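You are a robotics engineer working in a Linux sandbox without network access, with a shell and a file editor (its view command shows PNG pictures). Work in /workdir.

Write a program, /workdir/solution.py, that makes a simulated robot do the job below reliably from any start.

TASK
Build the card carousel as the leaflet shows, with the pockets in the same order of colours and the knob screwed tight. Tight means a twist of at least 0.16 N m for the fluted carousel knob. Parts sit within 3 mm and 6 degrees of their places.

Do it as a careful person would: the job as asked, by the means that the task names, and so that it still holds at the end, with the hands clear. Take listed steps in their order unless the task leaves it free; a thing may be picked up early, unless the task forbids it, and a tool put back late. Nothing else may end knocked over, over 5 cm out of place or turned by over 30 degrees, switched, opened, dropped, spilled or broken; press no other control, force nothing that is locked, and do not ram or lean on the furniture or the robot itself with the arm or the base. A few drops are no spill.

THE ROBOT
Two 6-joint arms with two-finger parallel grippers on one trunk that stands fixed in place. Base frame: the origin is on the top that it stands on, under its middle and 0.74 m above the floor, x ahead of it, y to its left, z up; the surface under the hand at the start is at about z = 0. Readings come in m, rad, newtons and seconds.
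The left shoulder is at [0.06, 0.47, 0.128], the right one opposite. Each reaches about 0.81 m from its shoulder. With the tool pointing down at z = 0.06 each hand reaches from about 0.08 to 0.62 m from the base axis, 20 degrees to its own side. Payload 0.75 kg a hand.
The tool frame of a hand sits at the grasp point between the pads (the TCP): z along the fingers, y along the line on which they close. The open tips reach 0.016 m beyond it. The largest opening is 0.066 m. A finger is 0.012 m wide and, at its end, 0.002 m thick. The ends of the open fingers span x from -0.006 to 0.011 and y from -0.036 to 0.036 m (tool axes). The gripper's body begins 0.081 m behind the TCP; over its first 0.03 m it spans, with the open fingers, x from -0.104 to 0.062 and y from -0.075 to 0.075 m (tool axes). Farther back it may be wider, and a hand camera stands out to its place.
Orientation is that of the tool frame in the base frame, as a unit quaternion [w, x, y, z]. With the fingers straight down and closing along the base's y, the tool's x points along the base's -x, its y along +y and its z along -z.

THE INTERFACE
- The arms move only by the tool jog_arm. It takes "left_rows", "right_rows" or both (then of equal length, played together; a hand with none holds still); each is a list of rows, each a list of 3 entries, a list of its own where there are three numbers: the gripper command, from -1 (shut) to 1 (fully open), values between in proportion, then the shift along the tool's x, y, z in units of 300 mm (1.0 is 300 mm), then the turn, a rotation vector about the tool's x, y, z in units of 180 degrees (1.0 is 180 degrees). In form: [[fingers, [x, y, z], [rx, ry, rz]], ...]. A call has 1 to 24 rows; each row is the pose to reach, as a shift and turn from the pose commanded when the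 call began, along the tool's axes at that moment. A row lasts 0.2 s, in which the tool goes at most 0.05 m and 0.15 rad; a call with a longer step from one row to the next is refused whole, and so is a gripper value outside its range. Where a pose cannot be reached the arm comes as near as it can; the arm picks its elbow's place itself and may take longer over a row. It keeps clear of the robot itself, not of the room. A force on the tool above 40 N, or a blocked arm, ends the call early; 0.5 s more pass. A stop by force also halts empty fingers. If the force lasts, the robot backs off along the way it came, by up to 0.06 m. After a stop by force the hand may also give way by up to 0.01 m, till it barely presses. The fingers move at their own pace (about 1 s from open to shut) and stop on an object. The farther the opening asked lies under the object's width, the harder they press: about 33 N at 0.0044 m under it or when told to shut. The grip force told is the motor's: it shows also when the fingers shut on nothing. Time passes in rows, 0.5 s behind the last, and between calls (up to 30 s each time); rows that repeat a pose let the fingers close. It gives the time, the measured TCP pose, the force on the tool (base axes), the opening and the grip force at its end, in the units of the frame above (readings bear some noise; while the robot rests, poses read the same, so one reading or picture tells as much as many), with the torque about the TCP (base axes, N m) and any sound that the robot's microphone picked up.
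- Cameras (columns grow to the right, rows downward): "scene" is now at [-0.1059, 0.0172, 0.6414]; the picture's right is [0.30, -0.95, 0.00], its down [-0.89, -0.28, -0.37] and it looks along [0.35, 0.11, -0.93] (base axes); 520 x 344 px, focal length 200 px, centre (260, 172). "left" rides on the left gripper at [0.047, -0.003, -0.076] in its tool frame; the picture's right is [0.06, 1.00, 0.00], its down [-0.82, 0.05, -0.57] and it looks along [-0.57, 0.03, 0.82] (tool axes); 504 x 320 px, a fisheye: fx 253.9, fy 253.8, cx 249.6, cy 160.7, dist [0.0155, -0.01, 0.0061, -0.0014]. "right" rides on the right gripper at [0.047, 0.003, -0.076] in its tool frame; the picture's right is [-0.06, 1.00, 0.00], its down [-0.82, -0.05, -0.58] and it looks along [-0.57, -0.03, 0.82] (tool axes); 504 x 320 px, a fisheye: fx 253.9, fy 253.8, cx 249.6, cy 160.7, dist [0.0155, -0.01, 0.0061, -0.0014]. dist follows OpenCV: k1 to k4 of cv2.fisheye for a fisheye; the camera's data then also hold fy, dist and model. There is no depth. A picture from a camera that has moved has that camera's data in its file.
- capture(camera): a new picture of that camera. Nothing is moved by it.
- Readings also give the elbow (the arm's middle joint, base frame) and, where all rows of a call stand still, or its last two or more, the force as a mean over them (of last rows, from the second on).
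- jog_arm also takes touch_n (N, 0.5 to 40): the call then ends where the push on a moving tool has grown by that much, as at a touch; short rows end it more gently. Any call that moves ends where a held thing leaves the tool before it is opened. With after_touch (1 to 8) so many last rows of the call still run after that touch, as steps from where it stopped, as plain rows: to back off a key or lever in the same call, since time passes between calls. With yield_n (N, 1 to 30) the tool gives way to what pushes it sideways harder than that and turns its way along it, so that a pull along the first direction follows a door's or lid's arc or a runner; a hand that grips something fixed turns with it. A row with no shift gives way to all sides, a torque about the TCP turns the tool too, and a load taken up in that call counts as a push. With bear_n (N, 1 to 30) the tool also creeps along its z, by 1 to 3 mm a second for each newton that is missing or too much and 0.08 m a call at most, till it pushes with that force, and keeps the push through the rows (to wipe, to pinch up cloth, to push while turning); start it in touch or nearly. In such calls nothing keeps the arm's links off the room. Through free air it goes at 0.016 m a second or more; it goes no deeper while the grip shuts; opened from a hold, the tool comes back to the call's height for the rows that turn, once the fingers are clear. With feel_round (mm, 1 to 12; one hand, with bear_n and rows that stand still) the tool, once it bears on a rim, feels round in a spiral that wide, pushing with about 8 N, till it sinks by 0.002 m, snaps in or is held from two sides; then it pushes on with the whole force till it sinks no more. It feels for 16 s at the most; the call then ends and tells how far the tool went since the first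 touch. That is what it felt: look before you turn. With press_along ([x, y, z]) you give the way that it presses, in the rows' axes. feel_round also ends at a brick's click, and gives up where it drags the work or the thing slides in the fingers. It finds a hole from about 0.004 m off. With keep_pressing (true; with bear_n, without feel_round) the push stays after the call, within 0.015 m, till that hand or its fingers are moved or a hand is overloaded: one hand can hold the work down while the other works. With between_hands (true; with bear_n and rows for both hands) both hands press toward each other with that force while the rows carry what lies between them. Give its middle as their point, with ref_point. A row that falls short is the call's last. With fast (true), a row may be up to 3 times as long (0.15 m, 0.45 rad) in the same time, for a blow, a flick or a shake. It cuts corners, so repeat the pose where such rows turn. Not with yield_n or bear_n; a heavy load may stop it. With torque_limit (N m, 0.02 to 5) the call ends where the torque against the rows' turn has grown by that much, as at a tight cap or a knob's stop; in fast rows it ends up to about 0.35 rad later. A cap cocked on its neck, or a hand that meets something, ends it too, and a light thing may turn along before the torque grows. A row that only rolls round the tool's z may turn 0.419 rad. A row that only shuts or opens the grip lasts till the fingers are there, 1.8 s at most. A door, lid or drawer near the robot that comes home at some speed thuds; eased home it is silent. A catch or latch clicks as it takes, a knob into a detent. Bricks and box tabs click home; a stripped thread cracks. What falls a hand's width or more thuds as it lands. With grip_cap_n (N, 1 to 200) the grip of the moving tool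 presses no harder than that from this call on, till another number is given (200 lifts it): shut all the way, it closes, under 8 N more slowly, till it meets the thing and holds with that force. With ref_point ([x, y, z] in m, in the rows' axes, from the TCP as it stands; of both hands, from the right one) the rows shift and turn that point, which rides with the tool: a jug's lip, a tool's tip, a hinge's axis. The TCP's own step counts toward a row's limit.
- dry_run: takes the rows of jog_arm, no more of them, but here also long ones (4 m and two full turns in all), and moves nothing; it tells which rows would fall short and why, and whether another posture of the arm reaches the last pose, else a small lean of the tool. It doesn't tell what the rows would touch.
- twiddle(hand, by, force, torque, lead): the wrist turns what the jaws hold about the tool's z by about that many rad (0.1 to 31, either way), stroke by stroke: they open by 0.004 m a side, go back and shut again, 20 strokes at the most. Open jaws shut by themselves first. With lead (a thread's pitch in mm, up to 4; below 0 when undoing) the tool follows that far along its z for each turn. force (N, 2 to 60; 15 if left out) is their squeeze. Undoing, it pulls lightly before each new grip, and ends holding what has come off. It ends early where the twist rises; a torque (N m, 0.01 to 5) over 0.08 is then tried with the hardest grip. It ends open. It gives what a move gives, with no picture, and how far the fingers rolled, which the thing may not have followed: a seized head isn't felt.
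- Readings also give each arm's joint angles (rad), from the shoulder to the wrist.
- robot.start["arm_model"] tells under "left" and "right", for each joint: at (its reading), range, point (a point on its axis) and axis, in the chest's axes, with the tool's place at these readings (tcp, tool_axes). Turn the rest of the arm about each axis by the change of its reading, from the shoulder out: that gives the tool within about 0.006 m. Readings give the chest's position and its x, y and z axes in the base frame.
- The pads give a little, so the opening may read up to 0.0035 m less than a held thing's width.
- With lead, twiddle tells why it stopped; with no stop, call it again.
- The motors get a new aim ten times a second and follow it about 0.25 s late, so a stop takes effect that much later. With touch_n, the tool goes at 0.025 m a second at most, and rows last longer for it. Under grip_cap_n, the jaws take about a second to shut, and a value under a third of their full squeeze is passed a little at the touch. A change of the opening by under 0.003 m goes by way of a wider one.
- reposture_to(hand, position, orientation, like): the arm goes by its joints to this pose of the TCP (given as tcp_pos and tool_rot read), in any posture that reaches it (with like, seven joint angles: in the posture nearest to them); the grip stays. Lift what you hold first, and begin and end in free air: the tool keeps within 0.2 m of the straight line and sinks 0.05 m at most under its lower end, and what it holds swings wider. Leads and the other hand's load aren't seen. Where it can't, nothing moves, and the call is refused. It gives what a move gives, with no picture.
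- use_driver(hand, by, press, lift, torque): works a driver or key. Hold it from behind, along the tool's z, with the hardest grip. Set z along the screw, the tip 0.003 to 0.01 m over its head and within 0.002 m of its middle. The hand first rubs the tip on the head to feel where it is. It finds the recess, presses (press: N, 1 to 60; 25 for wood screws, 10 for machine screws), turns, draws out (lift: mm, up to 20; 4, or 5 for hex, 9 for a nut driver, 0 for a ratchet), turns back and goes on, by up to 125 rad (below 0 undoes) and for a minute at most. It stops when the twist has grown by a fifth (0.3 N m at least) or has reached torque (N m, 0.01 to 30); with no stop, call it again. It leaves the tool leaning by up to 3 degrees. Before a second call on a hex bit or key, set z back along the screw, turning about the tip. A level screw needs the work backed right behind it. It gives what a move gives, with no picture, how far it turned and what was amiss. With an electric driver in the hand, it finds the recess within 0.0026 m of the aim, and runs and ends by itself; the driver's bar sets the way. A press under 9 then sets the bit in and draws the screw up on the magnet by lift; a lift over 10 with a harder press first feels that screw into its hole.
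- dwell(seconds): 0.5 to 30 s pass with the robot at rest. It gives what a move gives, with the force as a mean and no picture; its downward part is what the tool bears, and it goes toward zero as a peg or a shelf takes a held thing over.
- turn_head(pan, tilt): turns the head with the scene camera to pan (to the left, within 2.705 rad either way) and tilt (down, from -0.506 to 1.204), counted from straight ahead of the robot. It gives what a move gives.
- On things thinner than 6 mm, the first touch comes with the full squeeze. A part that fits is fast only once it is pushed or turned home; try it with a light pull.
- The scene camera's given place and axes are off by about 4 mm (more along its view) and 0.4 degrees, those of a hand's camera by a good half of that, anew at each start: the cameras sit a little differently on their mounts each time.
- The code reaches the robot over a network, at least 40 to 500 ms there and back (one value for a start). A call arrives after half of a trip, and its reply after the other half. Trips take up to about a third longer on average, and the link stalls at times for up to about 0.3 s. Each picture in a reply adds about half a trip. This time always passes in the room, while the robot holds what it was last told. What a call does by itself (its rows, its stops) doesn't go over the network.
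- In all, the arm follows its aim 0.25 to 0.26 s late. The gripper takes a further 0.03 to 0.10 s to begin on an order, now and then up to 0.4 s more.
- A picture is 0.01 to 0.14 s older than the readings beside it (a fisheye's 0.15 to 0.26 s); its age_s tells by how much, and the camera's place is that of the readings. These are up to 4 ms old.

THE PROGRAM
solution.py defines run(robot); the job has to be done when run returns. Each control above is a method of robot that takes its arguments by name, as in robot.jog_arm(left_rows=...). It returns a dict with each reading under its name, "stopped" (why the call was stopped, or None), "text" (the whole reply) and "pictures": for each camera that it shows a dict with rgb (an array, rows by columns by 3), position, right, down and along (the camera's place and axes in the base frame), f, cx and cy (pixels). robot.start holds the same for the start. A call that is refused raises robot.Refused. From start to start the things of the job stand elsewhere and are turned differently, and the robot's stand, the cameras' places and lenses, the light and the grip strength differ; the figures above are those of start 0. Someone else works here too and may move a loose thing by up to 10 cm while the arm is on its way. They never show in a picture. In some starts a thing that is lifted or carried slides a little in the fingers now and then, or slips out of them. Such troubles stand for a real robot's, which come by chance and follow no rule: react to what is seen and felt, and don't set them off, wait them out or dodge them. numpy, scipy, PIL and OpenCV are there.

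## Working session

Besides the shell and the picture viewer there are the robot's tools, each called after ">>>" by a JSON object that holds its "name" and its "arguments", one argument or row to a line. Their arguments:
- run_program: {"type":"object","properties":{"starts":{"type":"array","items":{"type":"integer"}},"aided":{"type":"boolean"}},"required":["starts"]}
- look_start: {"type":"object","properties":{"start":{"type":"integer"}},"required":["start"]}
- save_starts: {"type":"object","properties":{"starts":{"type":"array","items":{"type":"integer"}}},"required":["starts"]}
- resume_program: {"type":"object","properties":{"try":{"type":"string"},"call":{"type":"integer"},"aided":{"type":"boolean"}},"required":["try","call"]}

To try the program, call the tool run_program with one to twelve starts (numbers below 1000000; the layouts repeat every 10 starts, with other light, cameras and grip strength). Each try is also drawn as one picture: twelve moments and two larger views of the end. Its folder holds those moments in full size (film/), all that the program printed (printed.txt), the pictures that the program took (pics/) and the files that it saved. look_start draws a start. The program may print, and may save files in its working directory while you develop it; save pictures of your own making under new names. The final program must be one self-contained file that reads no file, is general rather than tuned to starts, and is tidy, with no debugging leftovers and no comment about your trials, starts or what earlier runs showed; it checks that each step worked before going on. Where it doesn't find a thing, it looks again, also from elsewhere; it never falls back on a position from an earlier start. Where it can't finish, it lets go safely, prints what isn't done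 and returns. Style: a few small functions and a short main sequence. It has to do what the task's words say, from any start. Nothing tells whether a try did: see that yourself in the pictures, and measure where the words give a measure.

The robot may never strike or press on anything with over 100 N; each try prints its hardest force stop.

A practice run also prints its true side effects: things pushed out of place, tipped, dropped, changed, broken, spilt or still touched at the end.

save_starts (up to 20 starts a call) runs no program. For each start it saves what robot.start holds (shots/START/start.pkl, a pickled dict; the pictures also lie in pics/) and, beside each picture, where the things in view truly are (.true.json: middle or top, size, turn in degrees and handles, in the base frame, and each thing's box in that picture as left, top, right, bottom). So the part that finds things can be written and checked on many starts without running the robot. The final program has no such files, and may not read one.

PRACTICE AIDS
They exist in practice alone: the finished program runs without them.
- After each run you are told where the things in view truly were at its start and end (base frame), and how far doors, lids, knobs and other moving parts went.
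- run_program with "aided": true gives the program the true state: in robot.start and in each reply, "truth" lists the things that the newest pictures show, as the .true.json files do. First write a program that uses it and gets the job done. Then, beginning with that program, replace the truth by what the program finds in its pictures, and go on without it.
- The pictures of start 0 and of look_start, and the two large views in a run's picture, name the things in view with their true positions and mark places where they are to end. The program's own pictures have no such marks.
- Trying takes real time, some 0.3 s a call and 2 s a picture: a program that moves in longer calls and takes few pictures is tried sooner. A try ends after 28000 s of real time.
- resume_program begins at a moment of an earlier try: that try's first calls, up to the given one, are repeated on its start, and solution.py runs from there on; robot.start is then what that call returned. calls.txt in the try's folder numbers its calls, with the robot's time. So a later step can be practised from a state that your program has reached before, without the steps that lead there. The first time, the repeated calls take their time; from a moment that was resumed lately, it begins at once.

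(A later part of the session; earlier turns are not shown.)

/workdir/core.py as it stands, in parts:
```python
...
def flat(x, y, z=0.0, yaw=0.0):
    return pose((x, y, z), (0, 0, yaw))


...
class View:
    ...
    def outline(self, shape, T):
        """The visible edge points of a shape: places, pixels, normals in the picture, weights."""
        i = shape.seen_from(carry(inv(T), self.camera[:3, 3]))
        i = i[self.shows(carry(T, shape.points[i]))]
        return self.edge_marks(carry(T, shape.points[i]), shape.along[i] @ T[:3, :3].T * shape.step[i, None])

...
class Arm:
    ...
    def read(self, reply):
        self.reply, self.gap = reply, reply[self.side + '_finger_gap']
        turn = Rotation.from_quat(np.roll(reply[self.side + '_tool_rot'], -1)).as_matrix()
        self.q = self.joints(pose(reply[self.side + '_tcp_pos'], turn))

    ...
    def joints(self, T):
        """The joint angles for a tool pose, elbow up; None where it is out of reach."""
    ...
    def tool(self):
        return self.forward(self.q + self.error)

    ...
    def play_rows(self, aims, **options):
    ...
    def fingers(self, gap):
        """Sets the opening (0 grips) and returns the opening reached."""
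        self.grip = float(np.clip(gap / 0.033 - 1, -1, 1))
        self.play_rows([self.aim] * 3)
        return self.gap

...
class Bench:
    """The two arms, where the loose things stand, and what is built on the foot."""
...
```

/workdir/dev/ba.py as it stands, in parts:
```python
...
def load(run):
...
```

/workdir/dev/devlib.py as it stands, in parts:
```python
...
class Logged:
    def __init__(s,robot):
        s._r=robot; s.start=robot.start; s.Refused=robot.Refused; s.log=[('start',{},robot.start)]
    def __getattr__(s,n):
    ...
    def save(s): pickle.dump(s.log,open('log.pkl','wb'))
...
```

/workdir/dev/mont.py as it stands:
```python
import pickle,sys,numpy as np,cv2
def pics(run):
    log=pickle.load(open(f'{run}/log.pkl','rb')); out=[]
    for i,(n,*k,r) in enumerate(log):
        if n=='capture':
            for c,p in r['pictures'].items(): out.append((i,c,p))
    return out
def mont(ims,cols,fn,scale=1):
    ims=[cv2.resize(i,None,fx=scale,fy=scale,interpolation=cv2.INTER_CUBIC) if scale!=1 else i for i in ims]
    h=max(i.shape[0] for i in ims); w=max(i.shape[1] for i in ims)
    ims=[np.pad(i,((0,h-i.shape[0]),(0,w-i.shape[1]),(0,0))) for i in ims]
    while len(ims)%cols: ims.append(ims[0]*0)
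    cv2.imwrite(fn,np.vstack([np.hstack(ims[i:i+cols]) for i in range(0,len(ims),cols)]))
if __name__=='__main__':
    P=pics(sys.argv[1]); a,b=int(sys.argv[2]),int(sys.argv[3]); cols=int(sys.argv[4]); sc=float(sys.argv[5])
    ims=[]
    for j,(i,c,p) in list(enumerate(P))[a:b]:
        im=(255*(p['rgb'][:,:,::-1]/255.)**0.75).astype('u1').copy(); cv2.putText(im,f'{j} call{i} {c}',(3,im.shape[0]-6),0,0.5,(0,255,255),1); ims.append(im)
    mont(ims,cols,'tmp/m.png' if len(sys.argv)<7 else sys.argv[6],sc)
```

>>> {"name": "run_program", "arguments": {
  "starts": [10,13],
  "aided": true
}}

```text
start 10: the program ran to its end; ended at 828 s after 349 calls; force stops 0; side effects: carousel knob is still touched; picture: runs/012_start10/film.png
truly, at the start (base frame, m): carousel foot middle [0.239, -0.035, 0.057], turned -19.0 degrees; white thrust ring middle [0.168, -0.173, 0.004], turned 40.0 degrees; grey carousel hub middle [0.053, 0.266, 0.035], turned 79.0 degrees; red card pocket middle [0.066, -0.099, 0.025], turned 84.0 degrees; yellow card pocket middle [0.196, 0.356, 0.025], turned -125.0 degrees; blue card pocket middle [0.204, 0.102, 0.025], turned 163.0 degrees; green card pocket middle [0.17, -0.274, 0.025], turned 120.0 degrees; fluted carousel knob middle [0.048, -0.229, 0.014], turned 28.0 degrees; leaflet middle [0.46, 0.045, 0.133], turned -87.0 degrees
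truly, at the end (base frame, m): carousel foot middle [0.322, -0.489, 0.168], turned 84.0 degrees; white thrust ring middle [0.321, -0.494, 0.138], turned 144.0 degrees; grey carousel hub middle [0.322, -0.487, 0.176], turned 146.0 degrees; red card pocket middle [0.356, -0.438, 0.166], turned 147.0 degrees; yellow card pocket middle [0.273, -0.454, 0.169], turned -124.0 degrees; blue card pocket middle [0.288, -0.535, 0.183], turned -35.0 degrees; green card pocket middle [0.372, -0.52, 0.18], turned 56.0 degrees; fluted carousel knob middle [0.322, -0.478, 0.232], turned -167.0 degrees
 [ 0.7 -0.5  4.4] [ 0.2 -0.4  0.1] [ 4.1 -0.1 19.7]
lined up [-0.2 -0.2  4.9] [ 0.5 -0.2  0.2] [ 4.1 -0.1 19.7]
  lower 89.4 [-0.  -0.6 88.2] [-0.7, -3.5, -3.3]
  lower 74.4 [-0.1 -0.  73.6] [0.7, 1.8, -0.4]
  lower 59.4 [ 0.2  0.1 57.7] [0.8, 2.7, -1.9]
  lower 44.4 [ 0.4  0.3 43.4] [1.4, 3.8, -0.3]
  lower 29.4 [ 0.5  0.2 28. ] [1.7, 6.2, -0.3]
  lower 14.4 [ 0.5  0.  14. ] [2.0, 3.3, -0.5]
  lower 0 [0.5 0.1 3.1] [2.6, 5.2, 6.1]
== hub
lined up [ 0.5  0.4 -0.3] [ 0.4 -0.5  0.4] [ 3.9 -0.  66.4]
lined up [ 0.5 -0.   1.9] [ 0.2 -0.3  0. ] [ 3.9  0.1 66.3]
  lower 77.9 [-0.3  0.  76.5] [-0.6, 3.3, -3.9]
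  lower 62.9 [-0.7 -0.3 62.8] [2.3, -6.1, 0.9]
  lower 47.9 [-0.6 -0.2 48.5] [-2.6, 8.4, -5.6]
  lower 32.9 [-0.7 -0.1 30.9] [2.9, -11.4, 1.6]
  lower 17.9 [-0.8 -0.9 21.4] [0.7, -1.6, 0.6]
  lower 2.9 [-1.2 -0.4  3.1] [1.3, -4.8, 1.5]
  lower 0 [-1.  -0.9  3. ] [4.0, -16.5, 8.6]
== green
lined up [-0.5  0.3  1.9] [-0.1 -0.3  0.2] [ 4.7  0.  30.2]
  lower 25.7 [-0.3 -0.3 24.9] [0.0, -0.7, -3.1]
  lower 10.7 [ 0.2  0.5 10.5] [0.3, -2.0, -2.4]
  lower 0 [-0.3  0.1  0.5] [-0.2, -2.2, -1.7]
== blue
lined up [-0.8  0.   3. ] [-0.2  0.1  0. ] [ 3.1 -0.  30.8]
lined up [-0.9 -0.4  4.6] [-0.3  0.   0.1] [ 3.1  0.  30.9]
lined up [-0.   0.4  4.7] [ 0.  -0.  -0.1] [ 3.1 -0.  30.8]
  lower 28.5 [ 0.2 -0.6 28.8] [1.0, -1.7, -1.4]
  lower 13.5 [ 0.  -0.3 13.1] [0.2, 2.8, -4.2]
  lower 0 [ 0.2 -1.2  0.3] [1.0, -0.5, -0.4]
== yellow
lined up [-1.  -0.2  2.5] [-0.   0.2  0.1] [ 3.2  0.3 30.3]
lined up [-0.4  0.9  3.1] [ 0.2 -0.  -0. ] [ 3.3  0.3 30.3]
lined up [0.2 0.2 3.9] [-0.1 -0.  -0.1] [ 3.2  0.3 30.3]
  lower 27.7 [ 0.2  0.9 27.3] [-3.3, 7.0, -4.1]
  lower 12.7 [ 0.8 -0.3 12.2] [-2.1, 3.3, -2.4]
  lower 0 [ 0.5  0.3 -0.1] [-2.8, 6.4, -3.6]
== red
lined up [ 0.1 -0.3  2. ] [0.1 0.  0. ] [ 4.2  0.  30.7]
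  lower 25.9 [-0.6 -0.1 26. ] [-3.7, -8.7, -5.4]
  lower 10.9 [-0.1  0.1 11.1] [-0.4, -1.7, -3.1]
  lower 0 [-0.7 -0.3 -0.2] [-1.1, -6.0, -3.9]
== knob
lined up [-0.1 -0.8  4.6] [-0.6  0.4  0.1] [ 0.7 -0.1 18.9]
lined up [0.4 0.2 4.7] [-0.7  0.2  0.5] [ 0.9 -0.  18.7]
  lower 8.7 [-0.2 -0.2 10.8] [-0.5, -1.9, -0.9]
  lower 8.0 [ 0.6 -0.1  7.7] [-1.3, -1.4, -3.9]
['t: 737.9', 'fingers rolled: 5.358', 'strokes: 5'] [206.3  -9.8 114.6]
['t: 768.3', 'fingers rolled: 0.052', 'strokes: 3', 'stopped: the arm has no room for the strokes'] [203.  -10.8 113.9]
['t: 805.5', 'fingers rolled: 0.052', 'strokes: 3', 'stopped: the arm has no room for the strokes'] [204.4 -12.7 112.8]

start 13: the program ran to its end; ended at 73 s after 45 calls; force stops 0; side effects: carousel ring is still touched; picture: runs/012_start13/film.png
truly, at the start (base frame, m): carousel foot middle [0.186, 0.058, 0.057], turned -10.0 degrees; white thrust ring middle [0.204, -0.337, 0.004], turned -40.0 degrees; grey carousel hub middle [0.064, 0.304, 0.035], turned -61.0 degrees; red card pocket middle [0.202, -0.136, 0.025], turned 105.0 degrees; yellow card pocket middle [0.191, 0.298, 0.025], turned -92.0 degrees; blue card pocket middle [0.348, 0.278, 0.025], turned -90.0 degrees; green card pocket middle [0.057, -0.328, 0.025], turned -167.0 degrees; fluted carousel knob middle [0.05, -0.117, 0.014], turned -1.0 degrees
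truly, at the end (base frame, m): carousel foot middle [0.188, 0.023, 0.057], turned -10.0 degrees; white thrust ring middle [0.134, -0.133, 0.193], turned -10.0 degrees; grey carousel hub middle [0.064, 0.304, 0.035], turned -61.0 degrees; red card pocket middle [0.202, -0.136, 0.025], turned 105.0 degrees; yellow card pocket middle [0.191, 0.298, 0.025], turned -92.0 degrees; blue card pocket middle [0.348, 0.278, 0.025], turned -90.0 degrees; green card pocket middle [0.057, -0.328, 0.025], turned -167.0 degrees; fluted carousel knob middle [0.05, -0.117, 0.014], turned -1.0 degrees; leaflet middle [0.423, -0.06, 0.133], turned -88.0 degrees
== ring
Traceback (most recent call last):
  File "/workdir/dev/hooks.py", line 16, in wrap_run
    try: (entry or core.run)(robot)
         ~~~~~~~~~~~~~~~~~~~^^^^^^^
  File "/workdir/core.py", line 838, in run
    bench.mount(name)
    ~~~~~~~~~~~^^^^^^
  File "/workdir/core.py", line 795, in mount
    target = self.line_up(arm, seat)
  File "/workdir/core.py", line 757, in line_up
    arm.move(arm.eased(raised(self.sight(arm, seat, rough=True), entry + 0.02) @ inv(arm.hold)))
    ~~~~~~~~^^^^^^^^^^^^^^^^^^^^^^^^^^^^^^^^^^^^^^^^^^^^^^^^^^^^^^^^^^^^^^^^^^^^^^^^^^^^^^^^^^^^
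  File "/workdir/core.py", line 521, in move
    self.play_rows(aims + aims[-1:] * 2 + [self.forward(end + lead(end, 0) + self.trim)])
    ~~~~~~~~~~~~~~^^^^^^^^^^^^^^^^^^^^^^^^^^^^^^^^^^^^^^^^^^^^^^^^^^^^^^^^^^^^^^^^^^^^^^^
  File "/workdir/core.py", line 489, in play_rows
    self.read(self.robot.jog_arm(**{self.side + '_rows': rows}, **options))
              ~~~~~~~~~~~~~~~~~~^^^^^^^^^^^^^^^^^^^^^^^^^^^^^^^^^^^^^^^^^^
  File "/workdir/dev/devlib.py", line 15, in f
    r=getattr(s._r,n)(**k); s.log.append((n,k,r)); return r
Refused: row 1 steps farther than a row can; nothing moved
```

```bash
cd /workdir && python - <<'E'
import pickle
L=pickle.load(open('runs/012_start10/log.pkl','rb'))
for i,(n,k,r) in enumerate(L):
    if i>len(L)-18:
        print(i,n,k if n!='jog_arm' else [(kk,len(v),v[-1][0]) for kk,v in k.items()],r['t'],r['right_tcp_pos'],r['right_finger_gap'],r['right_gripper_force'],r['right_joint angles'][-1],r['right_torque'],r['stopped'])
        if n=='twiddle': print('    ',[(t['name'][-8:],t['centre'],t['yaw']) for t in L[i+1][2]['truth'] if any(w in t['name'] for w in('knob','foot'))] if isinstance(L[i+1][2]['truth'],list) else L[i+1][2]['truth'])
print([r for n,k,r in L if n=='twiddle'][0]['text'])
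E
tail -25 runs/012_start10/calls.txt | cut -c1-200; python dev/show.py runs/012_start10 0:1 1 1
```

```text
333 jog_arm [('right_rows', 5, -1.0)] 662.7 [0.1995, -0.0118, 0.128] 0.0289 33.1 0.058 [0.05, 0.02, -0.06] None
325 652.5 s jog_arm
326 653.8 s jog_arm
327 655.1 s jog_arm
328 656.5 s jog_arm
329 656.9 s capture
330 658.6 s jog_arm
331 660.0 s jog_arm
332 660.4 s capture
333 662.7 s jog_arm
334 663.1 s capture
335 665.0 s jog_arm
336 665.4 s capture
337 737.9 s twiddle
338 738.3 s capture
339 768.3 s twiddle
340 768.8 s capture
341 805.5 s twiddle
342 806.0 s capture
343 807.8 s jog_arm
344 809.3 s jog_arm
345 809.7 s capture
346 815.6 s jog_arm
347 821.4 s jog_arm
348 826.9 s jog_arm
349 827.3 s capture
93 picturesTraceback (most recent call last):
  File "<stdin>", line 5, in <module>
KeyError: 't'
```

View /workdir/runs/012_start10/film.png

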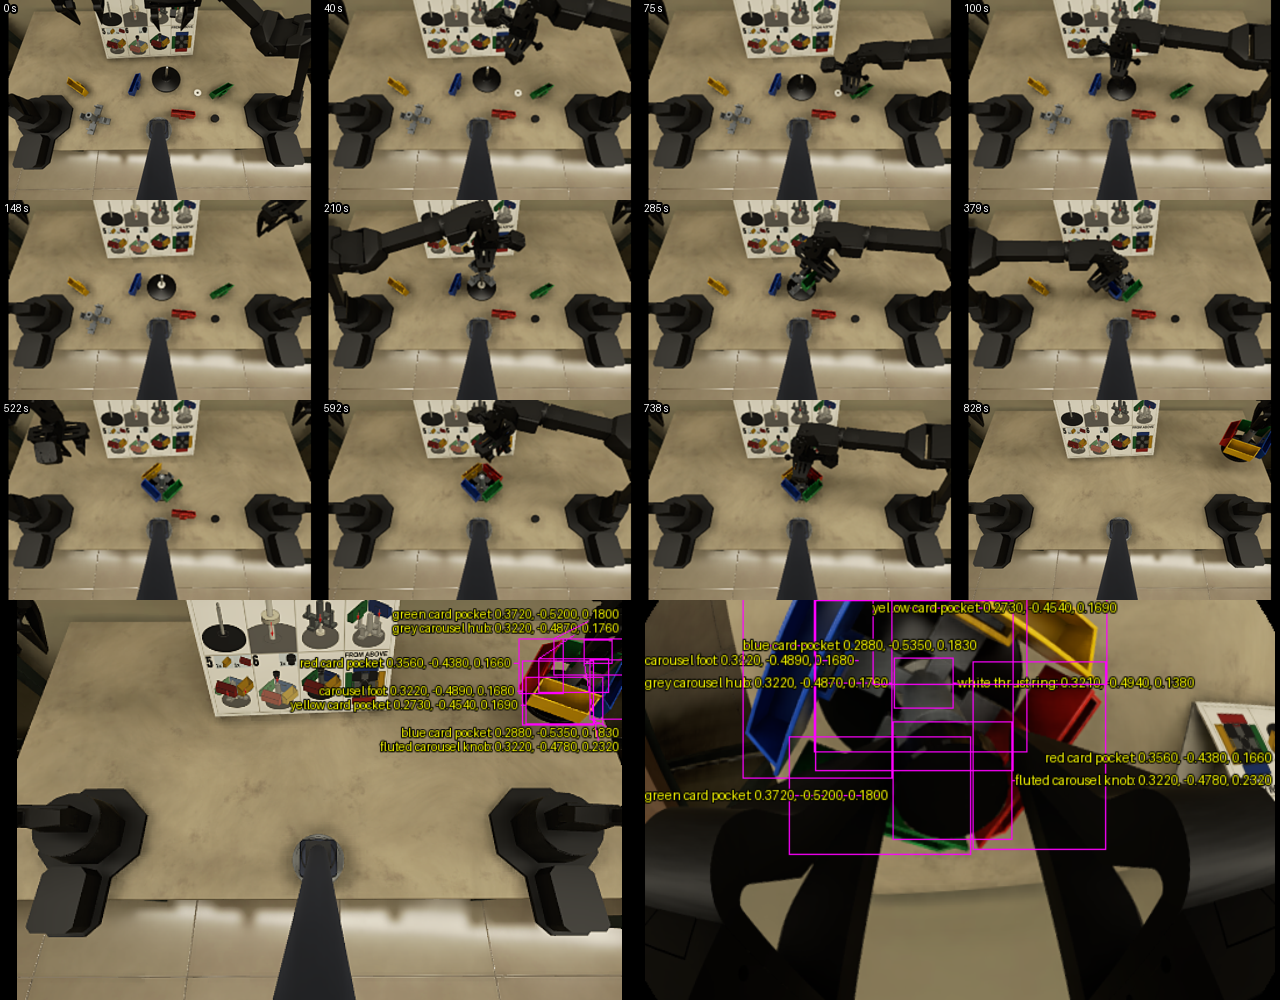

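```bash
cd /workdir && python - <<'E'
import pickle
L=pickle.load(open('runs/012_start10/log.pkl','rb'))
for i,(n,k,r) in enumerate(L):
    if i>len(L)-18:
        if n=='capture':
            tr=r['truth']; tr=tr if isinstance(tr,list) else tr['things']
            print('    ',[(t['name'][-8:],t['centre'],t['yaw'],t['tilt']) for t in tr if any(w in t['name'] for w in('knob','foot','hub'))]); continue
        print(i,n,k if n!='jog_arm' else [(kk,len(v),round(v[-1][0],2)) for kk,v in k.items()],r['t'],r['right_tcp_pos'],r['right_finger_gap'],r['right_gripper_force'],r['right_joint angles'][-1],r['right_torque'],r['stopped'])
print([r for n,k,r in L if n=='twiddle'][0]['text'])
E
python dev/show.py runs/012_start10 84:92 3 1
```

```text
333 jog_arm [('right_rows', 5, -1.0)] 662.7 [0.1995, -0.0118, 0.128] 0.0289 33.1 0.058 [0.05, 0.02, -0.06] None
     [('sel foot', [0.199, -0.011, 0.057], -19.0, 0), ('usel hub', [0.199, -0.012, 0.066], 42.0, 0), ('sel knob', [0.198, -0.012, 0.126], 38.0, 2)]
335 jog_arm [('right_rows', 4, -1.0)] 665.0 [0.2003, -0.0116, 0.1249] 0.0289 32.6 0.058 [0.17, -0.11, 0.05] None
     [('sel foot', [0.198, -0.011, 0.057], -19.0, 0), ('usel hub', [0.198, -0.012, 0.066], 43.0, 0), ('sel knob', [0.198, -0.012, 0.123], 39.0, 1)]
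337 twiddle {'hand': 'right', 'by': 25, 'force': 15, 'torque': 0.2, 'lead': 1.25} 737.9 [0.2049, -0.0092, 0.111] 0.066 0.1 3.058 [-0.07, 0.11, 0.01] None
     [('sel foot', [0.2, -0.012, 0.057], -18.0, 0), ('usel hub', [0.2, -0.012, 0.066], 43.0, 0), ('sel knob', [0.2, -0.012, 0.122], 93.0, 0)]
339 twiddle {'hand': 'right', 'by': 25, 'force': 15, 'torque': 0.2, 'lead': 1.25} 768.3 [0.2016, -0.0103, 0.1101] 0.0263 12.7 3.06 [-0.44, -0.17, 0.06] the arm has no room for the strokes
     [('sel foot', [0.201, -0.012, 0.057], -18.0, 0), ('usel hub', [0.2, -0.012, 0.066], 43.0, 0), ('sel knob', [0.201, -0.012, 0.122], 91.0, 0)]
341 twiddle {'hand': 'right', 'by': 25, 'force': 15, 'torque': 0.2, 'lead': 1.25} 805.5 [0.203, -0.0122, 0.1089] 0.0257 12.6 3.058 [-0.06, -0.27, 0.03] the arm has no room for the strokes
     [('sel foot', [0.202, -0.012, 0.057], -18.0, 0), ('usel hub', [0.202, -0.013, 0.066], 43.0, 0), ('sel knob', [0.202, -0.012, 0.122], 91.0, 0)]
343 jog_arm [('right_rows', 3, 0.08)] 807.8 [0.2051, -0.0128, 0.1086] 0.0354 0.0 3.058 [-0.27, 0.1, 0.03] None
344 jog_arm [('right_rows', 7, 0.08)] 809.3 [0.21, -0.0139, 0.1446] 0.0354 0.1 3.061 [0.34, -0.24, 0.01] None
     [('sel foot', [0.193, -0.011, 0.076], -18.0, 12), ('usel hub', [0.195, -0.012, 0.084], 43.0, 12), ('sel knob', [0.206, -0.015, 0.14], 90.0, 12)]
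346 jog_arm [('right_rows', 24, 0.08)] 815.6 [0.2041, -0.254, 0.2027] 0.0354 0.1 2.512 [0.3, -0.34, 0.0] None
347 jog_arm [('right_rows', 24, 0.08)] 821.4 [0.2984, -0.3678, 0.2281] 0.0354 0.0 1.066 [0.1, -0.42, -0.04] None
348 jog_arm [('right_rows', 23, 0.08)] 826.9 [0.3209, -0.4769, 0.24] 0.0354 0.1 -0.012 [0.02, 0.2, -0.04] None
     [('sel foot', [0.322, -0.488, 0.168], 84.0, 10), ('usel hub', [0.322, -0.487, 0.176], 146.0, 10), ('sel knob', [0.322, -0.478, 0.232], -167.0, 10)]
t: 737.9
left_tcp_pos: [0.3123, 0.4718, 0.2623]
left_tool_rot: [-0.015, 0.002, 1.0, 0.013]
left_wrist_force: [0.0, 0.0, 0.1]
left_mean force: [0.01, -0.07, -0.03]
left_torque: [0.0, -0.02, -0.02]
left_finger_gap: 0.043
left_gripper_force: 0.1
left_joint angles: [0.014, -0.328, 0.0, 1.796, -0.026, 1.703, 0.005]
left_elbow: [0.02, 0.4709, 0.4311]
right_tcp_pos: [0.2049, -0.0092, 0.111]
right_tool_rot: [-0.005, 0.78, 0.625, 0.009]
right_wrist_force: [-0.8, -2.6, 2.1]
right_mean force: [-1.79, -3.32, 1.87]
right_torque: [-0.07, 0.11, 0.01]
right_finger_gap: 0.066
right_gripper_force: 0.1
right_joint angles: [1.267, 0.454, 0.0, 1.321, -0.002, 1.346, 3.058]
right_elbow: [0.1151, -0.2931, 0.372]
chest position: [-0.0, 0.0, 0.128]
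chest axes: [[1.0, 0.0, 0.0], [0.0, 1.0, 0.0], [0.0, 0.0, 1.0]]
head pan, tilt: [-0.002, 1.201]
fingers rolled: 5.358
strokes: 5
93 pictures
```

View /workdir/tmp/m.png

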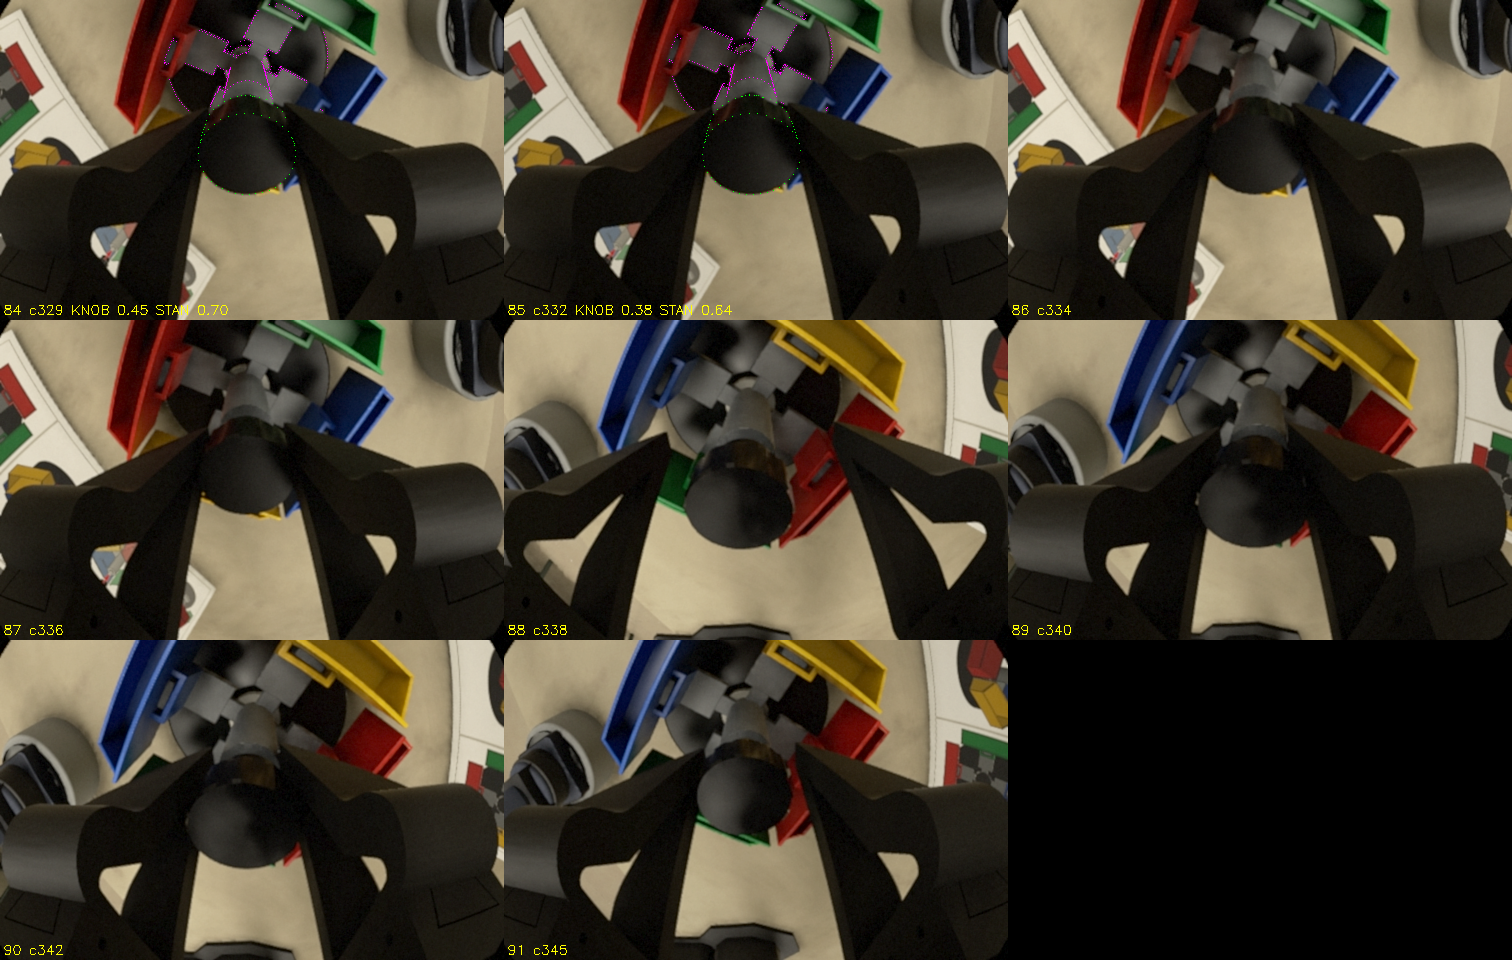

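```bash
cd /workdir
cat > dev/hooks.py <<'E'
"""dev wrapper: logs calls, state snapshots, records fits with overlays"""
import sys,pickle,traceback,time,copy,numpy as np,cv2
from devlib import Logged
BENCH=[]
def snap():
    if not BENCH: return None
    b=BENCH[-1]
    return copy.deepcopy(dict(bench={k:v for k,v in vars(b).items() if k not in('robot','arms','body')},
        arms=[{k:v for k,v in vars(a).items() if k not in('robot','reply')} for a in getattr(b,'arms',[])]))
def restore(core,robot,run,call):
    """state just before call+1 was sent"""
    S=pickle.load(open(run+'/states.pkl','rb'))[call+1]; L=pickle.load(open(run+'/log.pkl','rb'))
    robot.start={**L[0][2],**robot.start}
    b=core.Bench(robot); vars(b).update(S['bench'])
    for a,s in zip(b.arms,S['arms']): vars(a).update(s)
    return b
def wrap_run(core,robot,entry=None,out='.'):
    np.set_printoptions(precision=1,suppress=True,linewidth=200)
    states=[None]
    robot=Logged(robot,lambda:states.append(snap())); fits=[]; fit0=core.fit; init0=core.Bench.__init__
    def init(self,r): BENCH.append(self); init0(self,r)
    def fit(view,shape,T,doubt,*a,**k):
        out=fit0(view,shape,T,doubt,*a,**k)
        if 'dist' in view.lens:
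            idx=[i for i,(n,kk,r) in enumerate(robot.log) if n=='capture' and any(p is view.lens for p in r['pictures'].values())]
            nm=lambda s:([n for n,v in vars(core).items() if v is s and n.isupper()]+['ALL'])[0]
            fits.append(dict(call=idx[-1] if idx else 0,shape=nm(shape),prior=T,doubt=doubt,args=(a,k),T=out[0],share=out[1],camera=view.camera,
                 screens=[(nm(s),P) for s,P in view.screens],pixels=view.outline(shape,out[0])[1]))
        return out
    core.fit=fit; core.Bench.__init__=init
    try: (entry or core.run)(robot)
    except Exception: print(traceback.format_exc()[-1500:])
    finally:
        core.fit=fit0; core.Bench.__init__=init0
        if out=='.': robot.save(); pickle.dump(fits,open('fits.pkl','wb'))
        pickle.dump(states+[snap()],open(out+'/states.pkl','wb'))
class Replay:
    def __init__(s,run,upto=10**9):
        s.L=pickle.load(open(run+'/log.pkl','rb'))[:upto+1]; s.start=s.L[0][2]; s.i=0; s.Refused=KeyError
    def __getattr__(s,n):
        def f(**k):
            s.i+=1; assert s.L[s.i][0]==n,(s.i,n); return s.L[s.i][2]
        return f
E
python - <<'E'
s=open('/workdir/dev/devlib.py').read()
s=s.replace("def __init__(s,robot):\n        s._r=robot;","def __init__(s,robot,before=lambda:0):\n        s._b=before; s._r=robot;").replace("            r=getattr(s._r,n)(**k); s.log","            s._b(); r=getattr(s._r,n)(**k); s.log")
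open('/workdir/dev/devlib.py','w').write(s)
E
cat > tmp/replay.py <<'E'
import sys; sys.path[:0]=['/workdir/dev','/workdir']
import core,hooks
core.note=lambda *a:0
hooks.wrap_run(core,hooks.Replay(sys.argv[1]),out=sys.argv[1])
E
time python tmp/replay.py runs/012_start10; python dev/show.py runs/012_start13 6:12 3 1;python - <<'E'
import pickle,numpy as np
L=pickle.load(open('/workdir/runs/012_start13/log.pkl','rb'))
for n,k,r in L[-6:]:
    if n=='jog_arm': print(np.round([np.r_[x[1],x[2]] for x in k['right_rows']][-2:],3).tolist(),len(k['right_rows']),r['right_tcp_pos'],r['right_joint angles'],[l for l in r['text'].split('\n') if not l.startswith(('left_','right_','chest','head'))])
E
```

```text
11 pictures
[[0.0, 0.0, 0.0, 0.0, -0.0, 0.0], [0.0, 0.0, 0.0, 0.0, -0.0, 0.0]] 3 [0.2056, -0.3387, 0.0199] [0.709, -0.222, 0.0, 2.59, 0.035, 0.803, -0.065] ['t: 64.2', "right joints allow a turn about the tool's z of: [3.142, -2.967]"]
[[-0.011, 0.0, -0.082, 0.0, -0.006, 0.0], [-0.0, 0.0, -0.068, -0.0, -0.0, -0.0]] 5 [0.2058, -0.3371, 0.0383] [0.714, -0.278, 0.0, 2.557, 0.033, 0.89, -0.058] ['t: 65.9', "right joints allow a turn about the tool's z of: [2.967, -2.967]"]
[[-0.143, 0.569, -0.557, 0.003, 0.004, -0.174], [-0.189, 0.599, -0.556, 0.003, 0.004, -0.174]] 24 [0.1328, -0.1725, 0.2109] [1.316, -0.155, 0.0, 1.805, 0.023, 1.52, 0.023] ['t: 71.6', "right joints allow a turn about the tool's z of: [2.967, -2.967]"]
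[[-0.638, 0.018, 0.009, 0.0, -0.013, -0.002], [-0.646, 0.015, 0.038, -0.0, -0.008, -0.002]] 17 [0.1401, -0.1399, 0.2097] [1.319, -0.045, 0.0, 1.688, 0.023, 1.527, 0.026] ['t: 72.8', 'right hand out of reach, approached as far as the arm can: row 3 (row 3: the arm would meet the other arm; short by 0.018 m and 0.0 rad)', "right joints allow a turn about the tool's z of: [2.967, -2.967]"]
real	0m47.329s
user	0m59.304s
sys	0m2.024s
```

View /workdir/tmp/m.png

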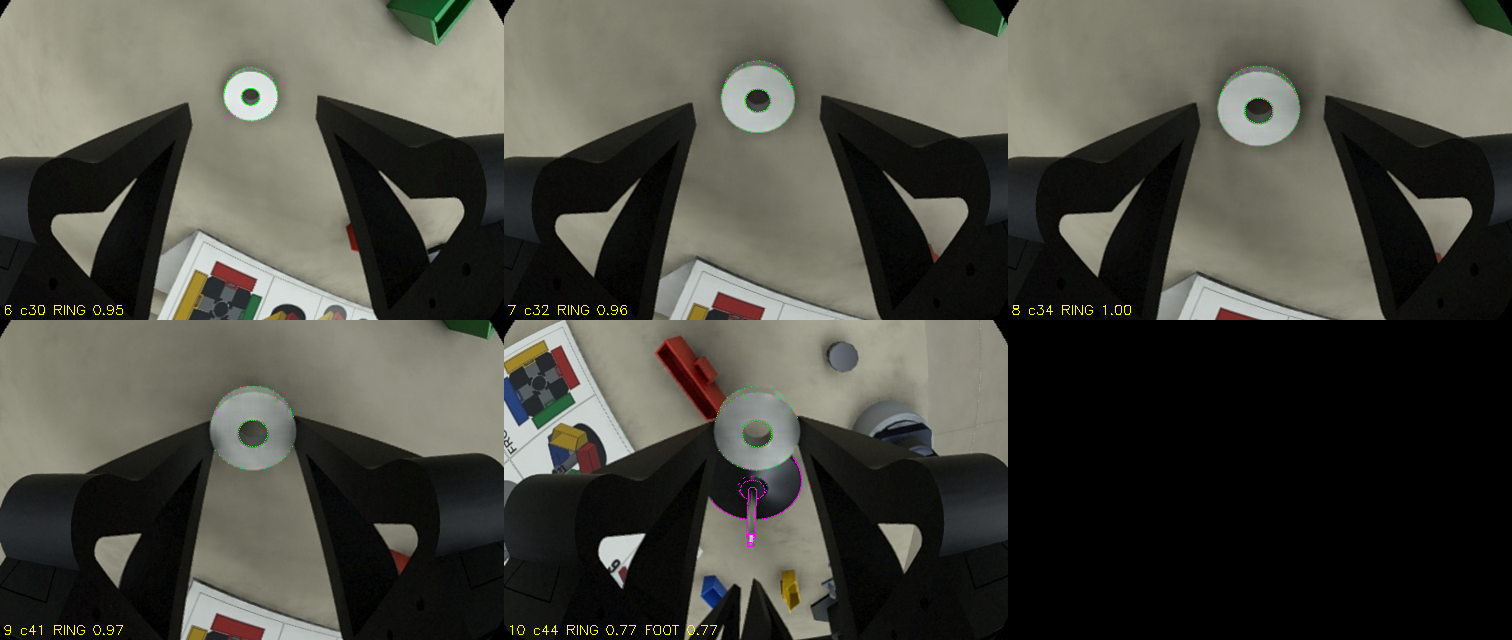

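```bash
cd /workdir && cat > solution.py <<'E'
import sys; sys.path[:0]=['/workdir/dev','/workdir']
import core,hooks
from core import *
def exp(robot):
    b=hooks.restore(core,robot,'/workdir/runs/012_start10',336); arm=b.arms[1]
    def truth(tag):
        r=robot.capture(camera='right'); tr=r['truth']; tr=tr if isinstance(tr,list) else tr['things']
        print(tag,'roll %.3f aim %.3f'%(arm.q[5],arm.joints(arm.aim)[5]),arm.reply['right_torque'],arm.reply.get('right_mean force'),arm.gap,arm.tool[:3,3]*1000,[(t['name'][-4:],t['centre'],t['yaw']) for t in tr if any(w in t['name'] for w in('knob','foot'))],[l for l in arm.reply['text'].split('\n') if not l.startswith(('left_','right','chest','head','t:'))])
    def roll(to,step,hold=2,**k):
        a=to-arm.joints(arm.aim)[5]; n=int(abs(a)/step)+1
        try: arm.play_rows([arm.aim@flat(0,0,0,a*min(n,i+1)/n) for i in range(n+hold)],**k)
        except Trouble as e: return True
    for s in range(9):
        aim=arm.aim
        stop=roll(2.8,0.08,torque_limit=0.08)
        truth(f'stroke {s}')
        if stop:
            arm.aim=aim@flat(0,0,0,arm.q[5]-arm.joints(aim)[5]); break
        arm.fingers(0.042); roll(-2.8,0.4); arm.fingers(0)
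    arm.fingers(0.042); truth('open'); roll(-1,0.4); arm.fingers(0); truth('shut')
    for i in range(14):
        roll(arm.joints(arm.aim)[5]+0.02,0.01); truth('step')
def run(robot): hooks.wrap_run(core,robot,exp)
E
```

```text
(no output)
```

>>> {"name": "resume_program", "arguments": {
  "try": "012_start10",
  "call": 336,
  "aided": true
}}

```text
start 10: the program ran to its end; ended at 922 s after 87 calls; force stops 0; side effects: carousel knob is still touched; picture: runs/013_start10/film.png
truly, at the start (base frame, m): carousel foot middle [0.239, -0.035, 0.057], turned -19.0 degrees; white thrust ring middle [0.168, -0.173, 0.004], turned 40.0 degrees; grey carousel hub middle [0.053, 0.266, 0.035], turned 79.0 degrees; red card pocket middle [0.066, -0.099, 0.025], turned 84.0 degrees; yellow card pocket middle [0.196, 0.356, 0.025], turned -125.0 degrees; blue card pocket middle [0.204, 0.102, 0.025], turned 163.0 degrees; green card pocket middle [0.17, -0.274, 0.025], turned 120.0 degrees; fluted carousel knob middle [0.048, -0.229, 0.014], turned 28.0 degrees; leaflet middle [0.46, 0.045, 0.133], turned -87.0 degrees
truly, at the end (base frame, m): carousel foot middle [0.199, -0.013, 0.057], turned -33.0 degrees; white thrust ring middle [0.199, -0.012, 0.026], turned 26.0 degrees; grey carousel hub middle [0.198, -0.013, 0.066], turned 28.0 degrees; red card pocket middle [0.227, -0.065, 0.064], turned 29.0 degrees; yellow card pocket middle [0.251, 0.014, 0.064], turned 118.0 degrees; blue card pocket middle [0.171, 0.039, 0.064], turned -152.0 degrees; green card pocket middle [0.146, -0.042, 0.064], turned -61.0 degrees; fluted carousel knob middle [0.199, -0.013, 0.115], turned 16.0 degrees; leaflet middle [0.46, 0.045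, 0.133], turned -87.0 degrees
.003 aim -0.980 [0.0, -0.21, 0.21] [-1.11, -3.22, -0.11] 0.0306 [199.3 -11.2 129.2] [('foot', [0.198, -0.011, 0.057], -30.0), ('knob', [0.198, -0.011, 0.115], 30.0)] []
step roll -0.980 aim -0.960 [-0.1, -0.03, 0.17] [0.67, 1.16, 0.41] 0.0306 [199.6 -11.9 129.2] [('foot', [0.198, -0.012, 0.057], -31.0), ('knob', [0.198, -0.012, 0.116], 29.0)] []
step roll -0.969 aim -0.940 [-0.06, -0.08, 0.15] [0.36, 0.77, 0.17] 0.0306 [199.6 -11.8 129.2] [('foot', [0.198, -0.012, 0.057], -31.0), ('knob', [0.198, -0.012, 0.115], 28.0)] []
step roll -0.945 aim -0.920 [0.01, -0.05, 0.19] [0.18, 0.82, 0.45] 0.0306 [199.5 -11.7 129.2] [('foot', [0.198, -0.012, 0.057], -31.0), ('knob', [0.198, -0.012, 0.115], 27.0)] []
step roll -0.931 aim -0.900 [0.06, -0.3, 0.23] [-1.58, -3.2, -0.11] 0.0306 [199.5 -11.6 129.2] [('foot', [0.198, -0.012, 0.057], -32.0), ('knob', [0.198, -0.012, 0.115], 26.0)] []
step roll -0.907 aim -0.880 [-0.24, 0.43, 0.21] [0.92, 0.54, 1.02] 0.0306 [199.5 -11.7 129.2] [('foot', [0.198, -0.012, 0.057], -32.0), ('knob', [0.198, -0.012, 0.115], 25.0)] []
step roll -0.889 aim -0.860 [-0.25, 0.27, 0.22] [0.43, 0.68, 0.19] 0.0306 [199.6 -11.8 129.2] [('foot', [0.198, -0.012, 0.057], -32.0), ('knob', [0.198, -0.012, 0.115], 24.0)] []
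step roll -0.871 aim -0.840 [-0.18, 0.27, 0.24] [0.67, 0.14, 0.51] 0.0306 [199.7 -11.8 129.2] [('foot', [0.198, -0.012, 0.057], -32.0), ('knob', [0.198, -0.012, 0.115], 23.0)] []
step roll -0.845 aim -0.820 [-0.14, 0.22, 0.23] [0.68, 0.24, 0.08] 0.0306 [199.7 -11.7 129.2] [('foot', [0.198, -0.012, 0.057], -32.0), ('knob', [0.198, -0.012, 0.115], 21.0)] []
step roll -0.827 aim -0.800 [-0.14, 0.17, 0.25] [0.63, 0.4, 0.16] 0.0306 [199.8 -11.7 129.2] [('foot', [0.198, -0.012, 0.057], -32.0), ('knob', [0.198, -0.012, 0.115], 20.0)] []
step roll -0.817 aim -0.780 [0.03, -0.19, 0.32] [-1.33, -3.62, 0.04] 0.0306 [199.8 -11.7 129.2] [('foot', [0.198, -0.012, 0.057], -32.0), ('knob', [0.198, -0.012, 0.115], 20.0)] []
step roll -0.792 aim -0.760 [-0.18, 0.32, 0.29] [0.92, 0.11, 1.08] 0.0306 [199.9 -11.7 129.2] [('foot', [0.198, -0.012, 0.057], -32.0), ('knob', [0.198, -0.012, 0.115], 18.0)] []
step roll -0.770 aim -0.740 [-0.11, 0.37, 0.31] [0.76, -0.22, 0.78] 0.0306 [200.  -11.8 129.2] [('foot', [0.199, -0.012, 0.057], -33.0), ('knob', [0.198, -0.012, 0.115], 17.0)] []
step roll -0.748 aim -0.720 [-0.11, 0.38, 0.31] [0.43, -0.16, 0.9] 0.0306 [200.  -12.  129.2] [('foot', [0.199, -0.013, 0.057], -33.0), ('knob', [0.199, -0.013, 0.115], 16.0)] []
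```

```bash
cd /workdir && head -14 runs/013_start10/printed.txt | cut -c1-260; python - <<'E'
import pickle,numpy as np
L=pickle.load(open('/workdir/runs/013_start10/log.pkl','rb'))
for i,(n,k,r) in enumerate(L[:62]):
    if n=='jog_arm' and 'torque_limit' in k: print(i,r['t'],r['right_joint angles'][-1],r['right_torque'][2],r['right_finger_gap'],r['right_gripper_force'],r['stopped'],end=' | ')
E
```

```text
stroke 0 roll 2.788 aim 2.800 [-0.11, -0.33, 0.08] [0.48, 2.27, -1.69] 0.0289 [201.9 -12.4 128.2] [('foot', [0.199, -0.011, 0.057], -23.0), ('knob', [0.2, -0.011, 0.123], -117.0)] []
stroke 1 roll 2.795 aim 2.800 [-0.24, 0.03, 0.05] [0.61, 1.41, 0.01] 0.0304 [201.4 -12.  129.8] [('foot', [0.199, -0.011, 0.058], -29.0), ('knob', [0.199, -0.012, 0.123], -77.0)] []
stroke 2 roll 2.795 aim 2.800 [0.36, -0.31, 0.11] [-1.48, -7.08, -1.25] 0.0304 [202.4 -12.5 129.3] [('foot', [0.2, -0.011, 0.058], -30.0), ('knob', [0.2, -0.011, 0.121], -38.0)] []
stroke 3 roll 2.796 aim 2.800 [-0.2, -0.28, 0.07] [0.2, 0.62, -0.16] 0.0306 [202.7 -13.1 129.3] [('foot', [0.2, -0.011, 0.057], -30.0), ('knob', [0.2, -0.011, 0.12], 1.0)] []
stroke 4 roll 2.789 aim 2.800 [-0.26, -0.32, 0.08] [1.19, 5.03, 0.51] 0.0304 [201.9 -12.7 129.2] [('foot', [0.199, -0.011, 0.057], -29.0), ('knob', [0.2, -0.011, 0.118], 40.0)] []
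stroke 5 roll 2.793 aim 2.800 [0.25, -0.2, 0.09] [-1.72, -6.15, -0.14] 0.0303 [202.  -12.1 130. ] [('foot', [0.199, -0.01, 0.058], -31.0), ('knob', [0.2, -0.011, 0.118], 80.0)] []
stroke 6 roll 2.796 aim 2.800 [-0.49, 0.02, 0.02] [1.49, 2.54, -0.08] 0.0304 [202.5 -13.4 128.7] [('foot', [0.2, -0.01, 0.057], -31.0), ('knob', [0.2, -0.01, 0.116], 121.0)] []
stroke 7 roll -1.230 aim -1.230 [-0.51, 0.05, -0.13] None 0.0306 [199.3 -11.4 129.5] [('foot', [0.198, -0.011, 0.057], -30.0), ('knob', [0.198, -0.011, 0.116], 31.0)] ['stopped in row 21 (right hand): the torque grew by the amount asked; the commanded pose is 
open roll -1.235 aim -1.230 [-0.31, 0.12, -0.01] [2.12, 6.0, 3.39] 0.0415 [199.1 -11.1 129.3] [('foot', [0.198, -0.011, 0.057], -30.0), ('knob', [0.198, -0.011, 0.115], 31.0)] []
shut roll -1.013 aim -1.000 [-0.37, 0.16, 0.07] [1.48, 6.46, 3.07] 0.0306 [199.3 -11.2 129.2] [('foot', [0.198, -0.011, 0.057], -30.0), ('knob', [0.198, -0.011, 0.115], 31.0)] []
step roll -1.003 aim -0.980 [0.0, -0.21, 0.21] [-1.11, -3.22, -0.11] 0.0306 [199.3 -11.2 129.2] [('foot', [0.198, -0.011, 0.057], -30.0), ('knob', [0.198, -0.011, 0.115], 30.0)] []
step roll -0.980 aim -0.960 [-0.1, -0.03, 0.17] [0.67, 1.16, 0.41] 0.0306 [199.6 -11.9 129.2] [('foot', [0.198, -0.012, 0.057], -31.0), ('knob', [0.198, -0.012, 0.116], 29.0)] []
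step roll -0.969 aim -0.940 [-0.06, -0.08, 0.15] [0.36, 0.77, 0.17] 0.0306 [199.6 -11.8 129.2] [('foot', [0.198, -0.012, 0.057], -31.0), ('knob', [0.198, -0.012, 0.115], 28.0)] []
step roll -0.945 aim -0.920 [0.01, -0.05, 0.19] [0.18, 0.82, 0.45] 0.0306 [199.5 -11.7 129.2] [('foot', [0.198, -0.012, 0.057], -31.0), ('knob', [0.198, -0.012, 0.115], 27.0)] []
1 675.4 1.932 0.03 0.0289 33.0 None | 2 679.0 2.786 0.08 0.0289 32.5 None | 7 698.0 -0.916 0.05 0.0304 33.0 None | 8 704.1 0.979 0.08 0.0304 32.7 None | 9 709.9 2.793 0.07 0.0304 32.9 None | 10 711.0 2.796 0.05 0.0304 32.9 None | 15 729.0 -0.916 0.09 0.0304 33.7 None | 16 734.8 0.979 0.04 0.0304 33.2 None | 17 740.5 2.794 0.1 0.0304 32.6 None | 18 741.6 2.794 0.11 0.0304 33.0 None | 23 758.8 -0.92 0.04 0.0303 32.4 None | 24 764.5 0.977 0.05 0.0303 33.1 None | 25 770.3 2.793 0.07 0.0306 33.3 None | 26 771.4 2.794 0.07 0.0306 33.3 None | 31 789.0 -0.894 0.14 0.0304 32.3 None | 32 794.7 1.028 0.08 0.0304 32.9 None | 33 800.4 2.789 0.08 0.0304 32.9 None | 38 818.3 -0.918 0.05 0.0304 33.0 None | 39 824.0 0.979 0.03 0.0303 33.0 None | 40 829.7 2.793 0.08 0.0303 33.3 None | 41 830.8 2.793 0.09 0.0303 33.4 None | 46 849.1 -0.887 0.08 0.0304 32.9 None | 47 855.2 1.031 0.06 0.0304 32.9 None | 48 862.9 2.796 0.02 0.0304 32.7 None | 53 878.9 -1.232 -0.13 0.0306 32.7 stopped in row 21 (right hand): the torque grew by the amount asked; the commanded pose is now the measured one | 
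```

```bash
cd /workdir && tail -2 runs/013_start10/calls.txt && cat > solution.py <<'E'
import sys; sys.path[:0]=['/workdir/dev','/workdir']
import core,hooks
from core import *
def exp(robot):
    b=hooks.restore(core,robot,'/workdir/runs/012_start10',336); arm=b.arms[1]
    def truth(tag):
        r=robot.capture(camera='right'); tr=r['truth']; tr=tr if isinstance(tr,list) else tr['things']
        print(tag,'%.3f %.3f'%(arm.q[5],arm.joints(arm.aim)[5]),arm.reply['right_torque'][2],arm.reply.get('right_mean force',[0,0,0])[2],round(arm.tool[2,3]*1000,1),[(t['centre'][2],t['yaw']) for t in tr if any(w in t['name'] for w in('knob','foot'))],[l[:40] for l in arm.reply['text'].split('\n') if not l.startswith(('left_','right','chest','head','t:'))])
    def roll(to,step,hold=2,drop=0,**k):
        a=to-arm.joints(arm.aim)[5]; n=int(abs(a)/step)+1
        try: arm.play_rows([arm.aim@flat(0,0,drop*min(n,i+1)/n,a*min(n,i+1)/n) for i in range(n+hold)],**k)
        except Trouble as e: return True
    for s in range(9):
        aim=arm.aim
        stop=roll(2.8,0.12,drop=0.002 if s else 0.003,torque_limit=0.08)
        truth(f'stroke {s}')
        if stop:
            arm.aim=aim@flat(0,0,0,arm.q[5]-arm.joints(aim)[5]); break
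        arm.fingers(0.042); roll(-2.8,0.14,drop=-0.001); arm.fingers(0)
    arm.fingers(0.042); truth('open'); roll(-2,0.4); arm.fingers(0); truth('shut')
    for i in range(16):
        roll(arm.joints(arm.aim)[5]+0.06,0.02); truth('step')
    roll(arm.joints(arm.aim)[5],0.02,drop=0.02)
    for i in range(12):
        roll(arm.joints(arm.aim)[5]+0.1,0.02); truth('pressed')
def run(robot): hooks.wrap_run(core,robot,exp)
E
```

```text
422 921.1 s jog_arm
423 921.5 s capture
```

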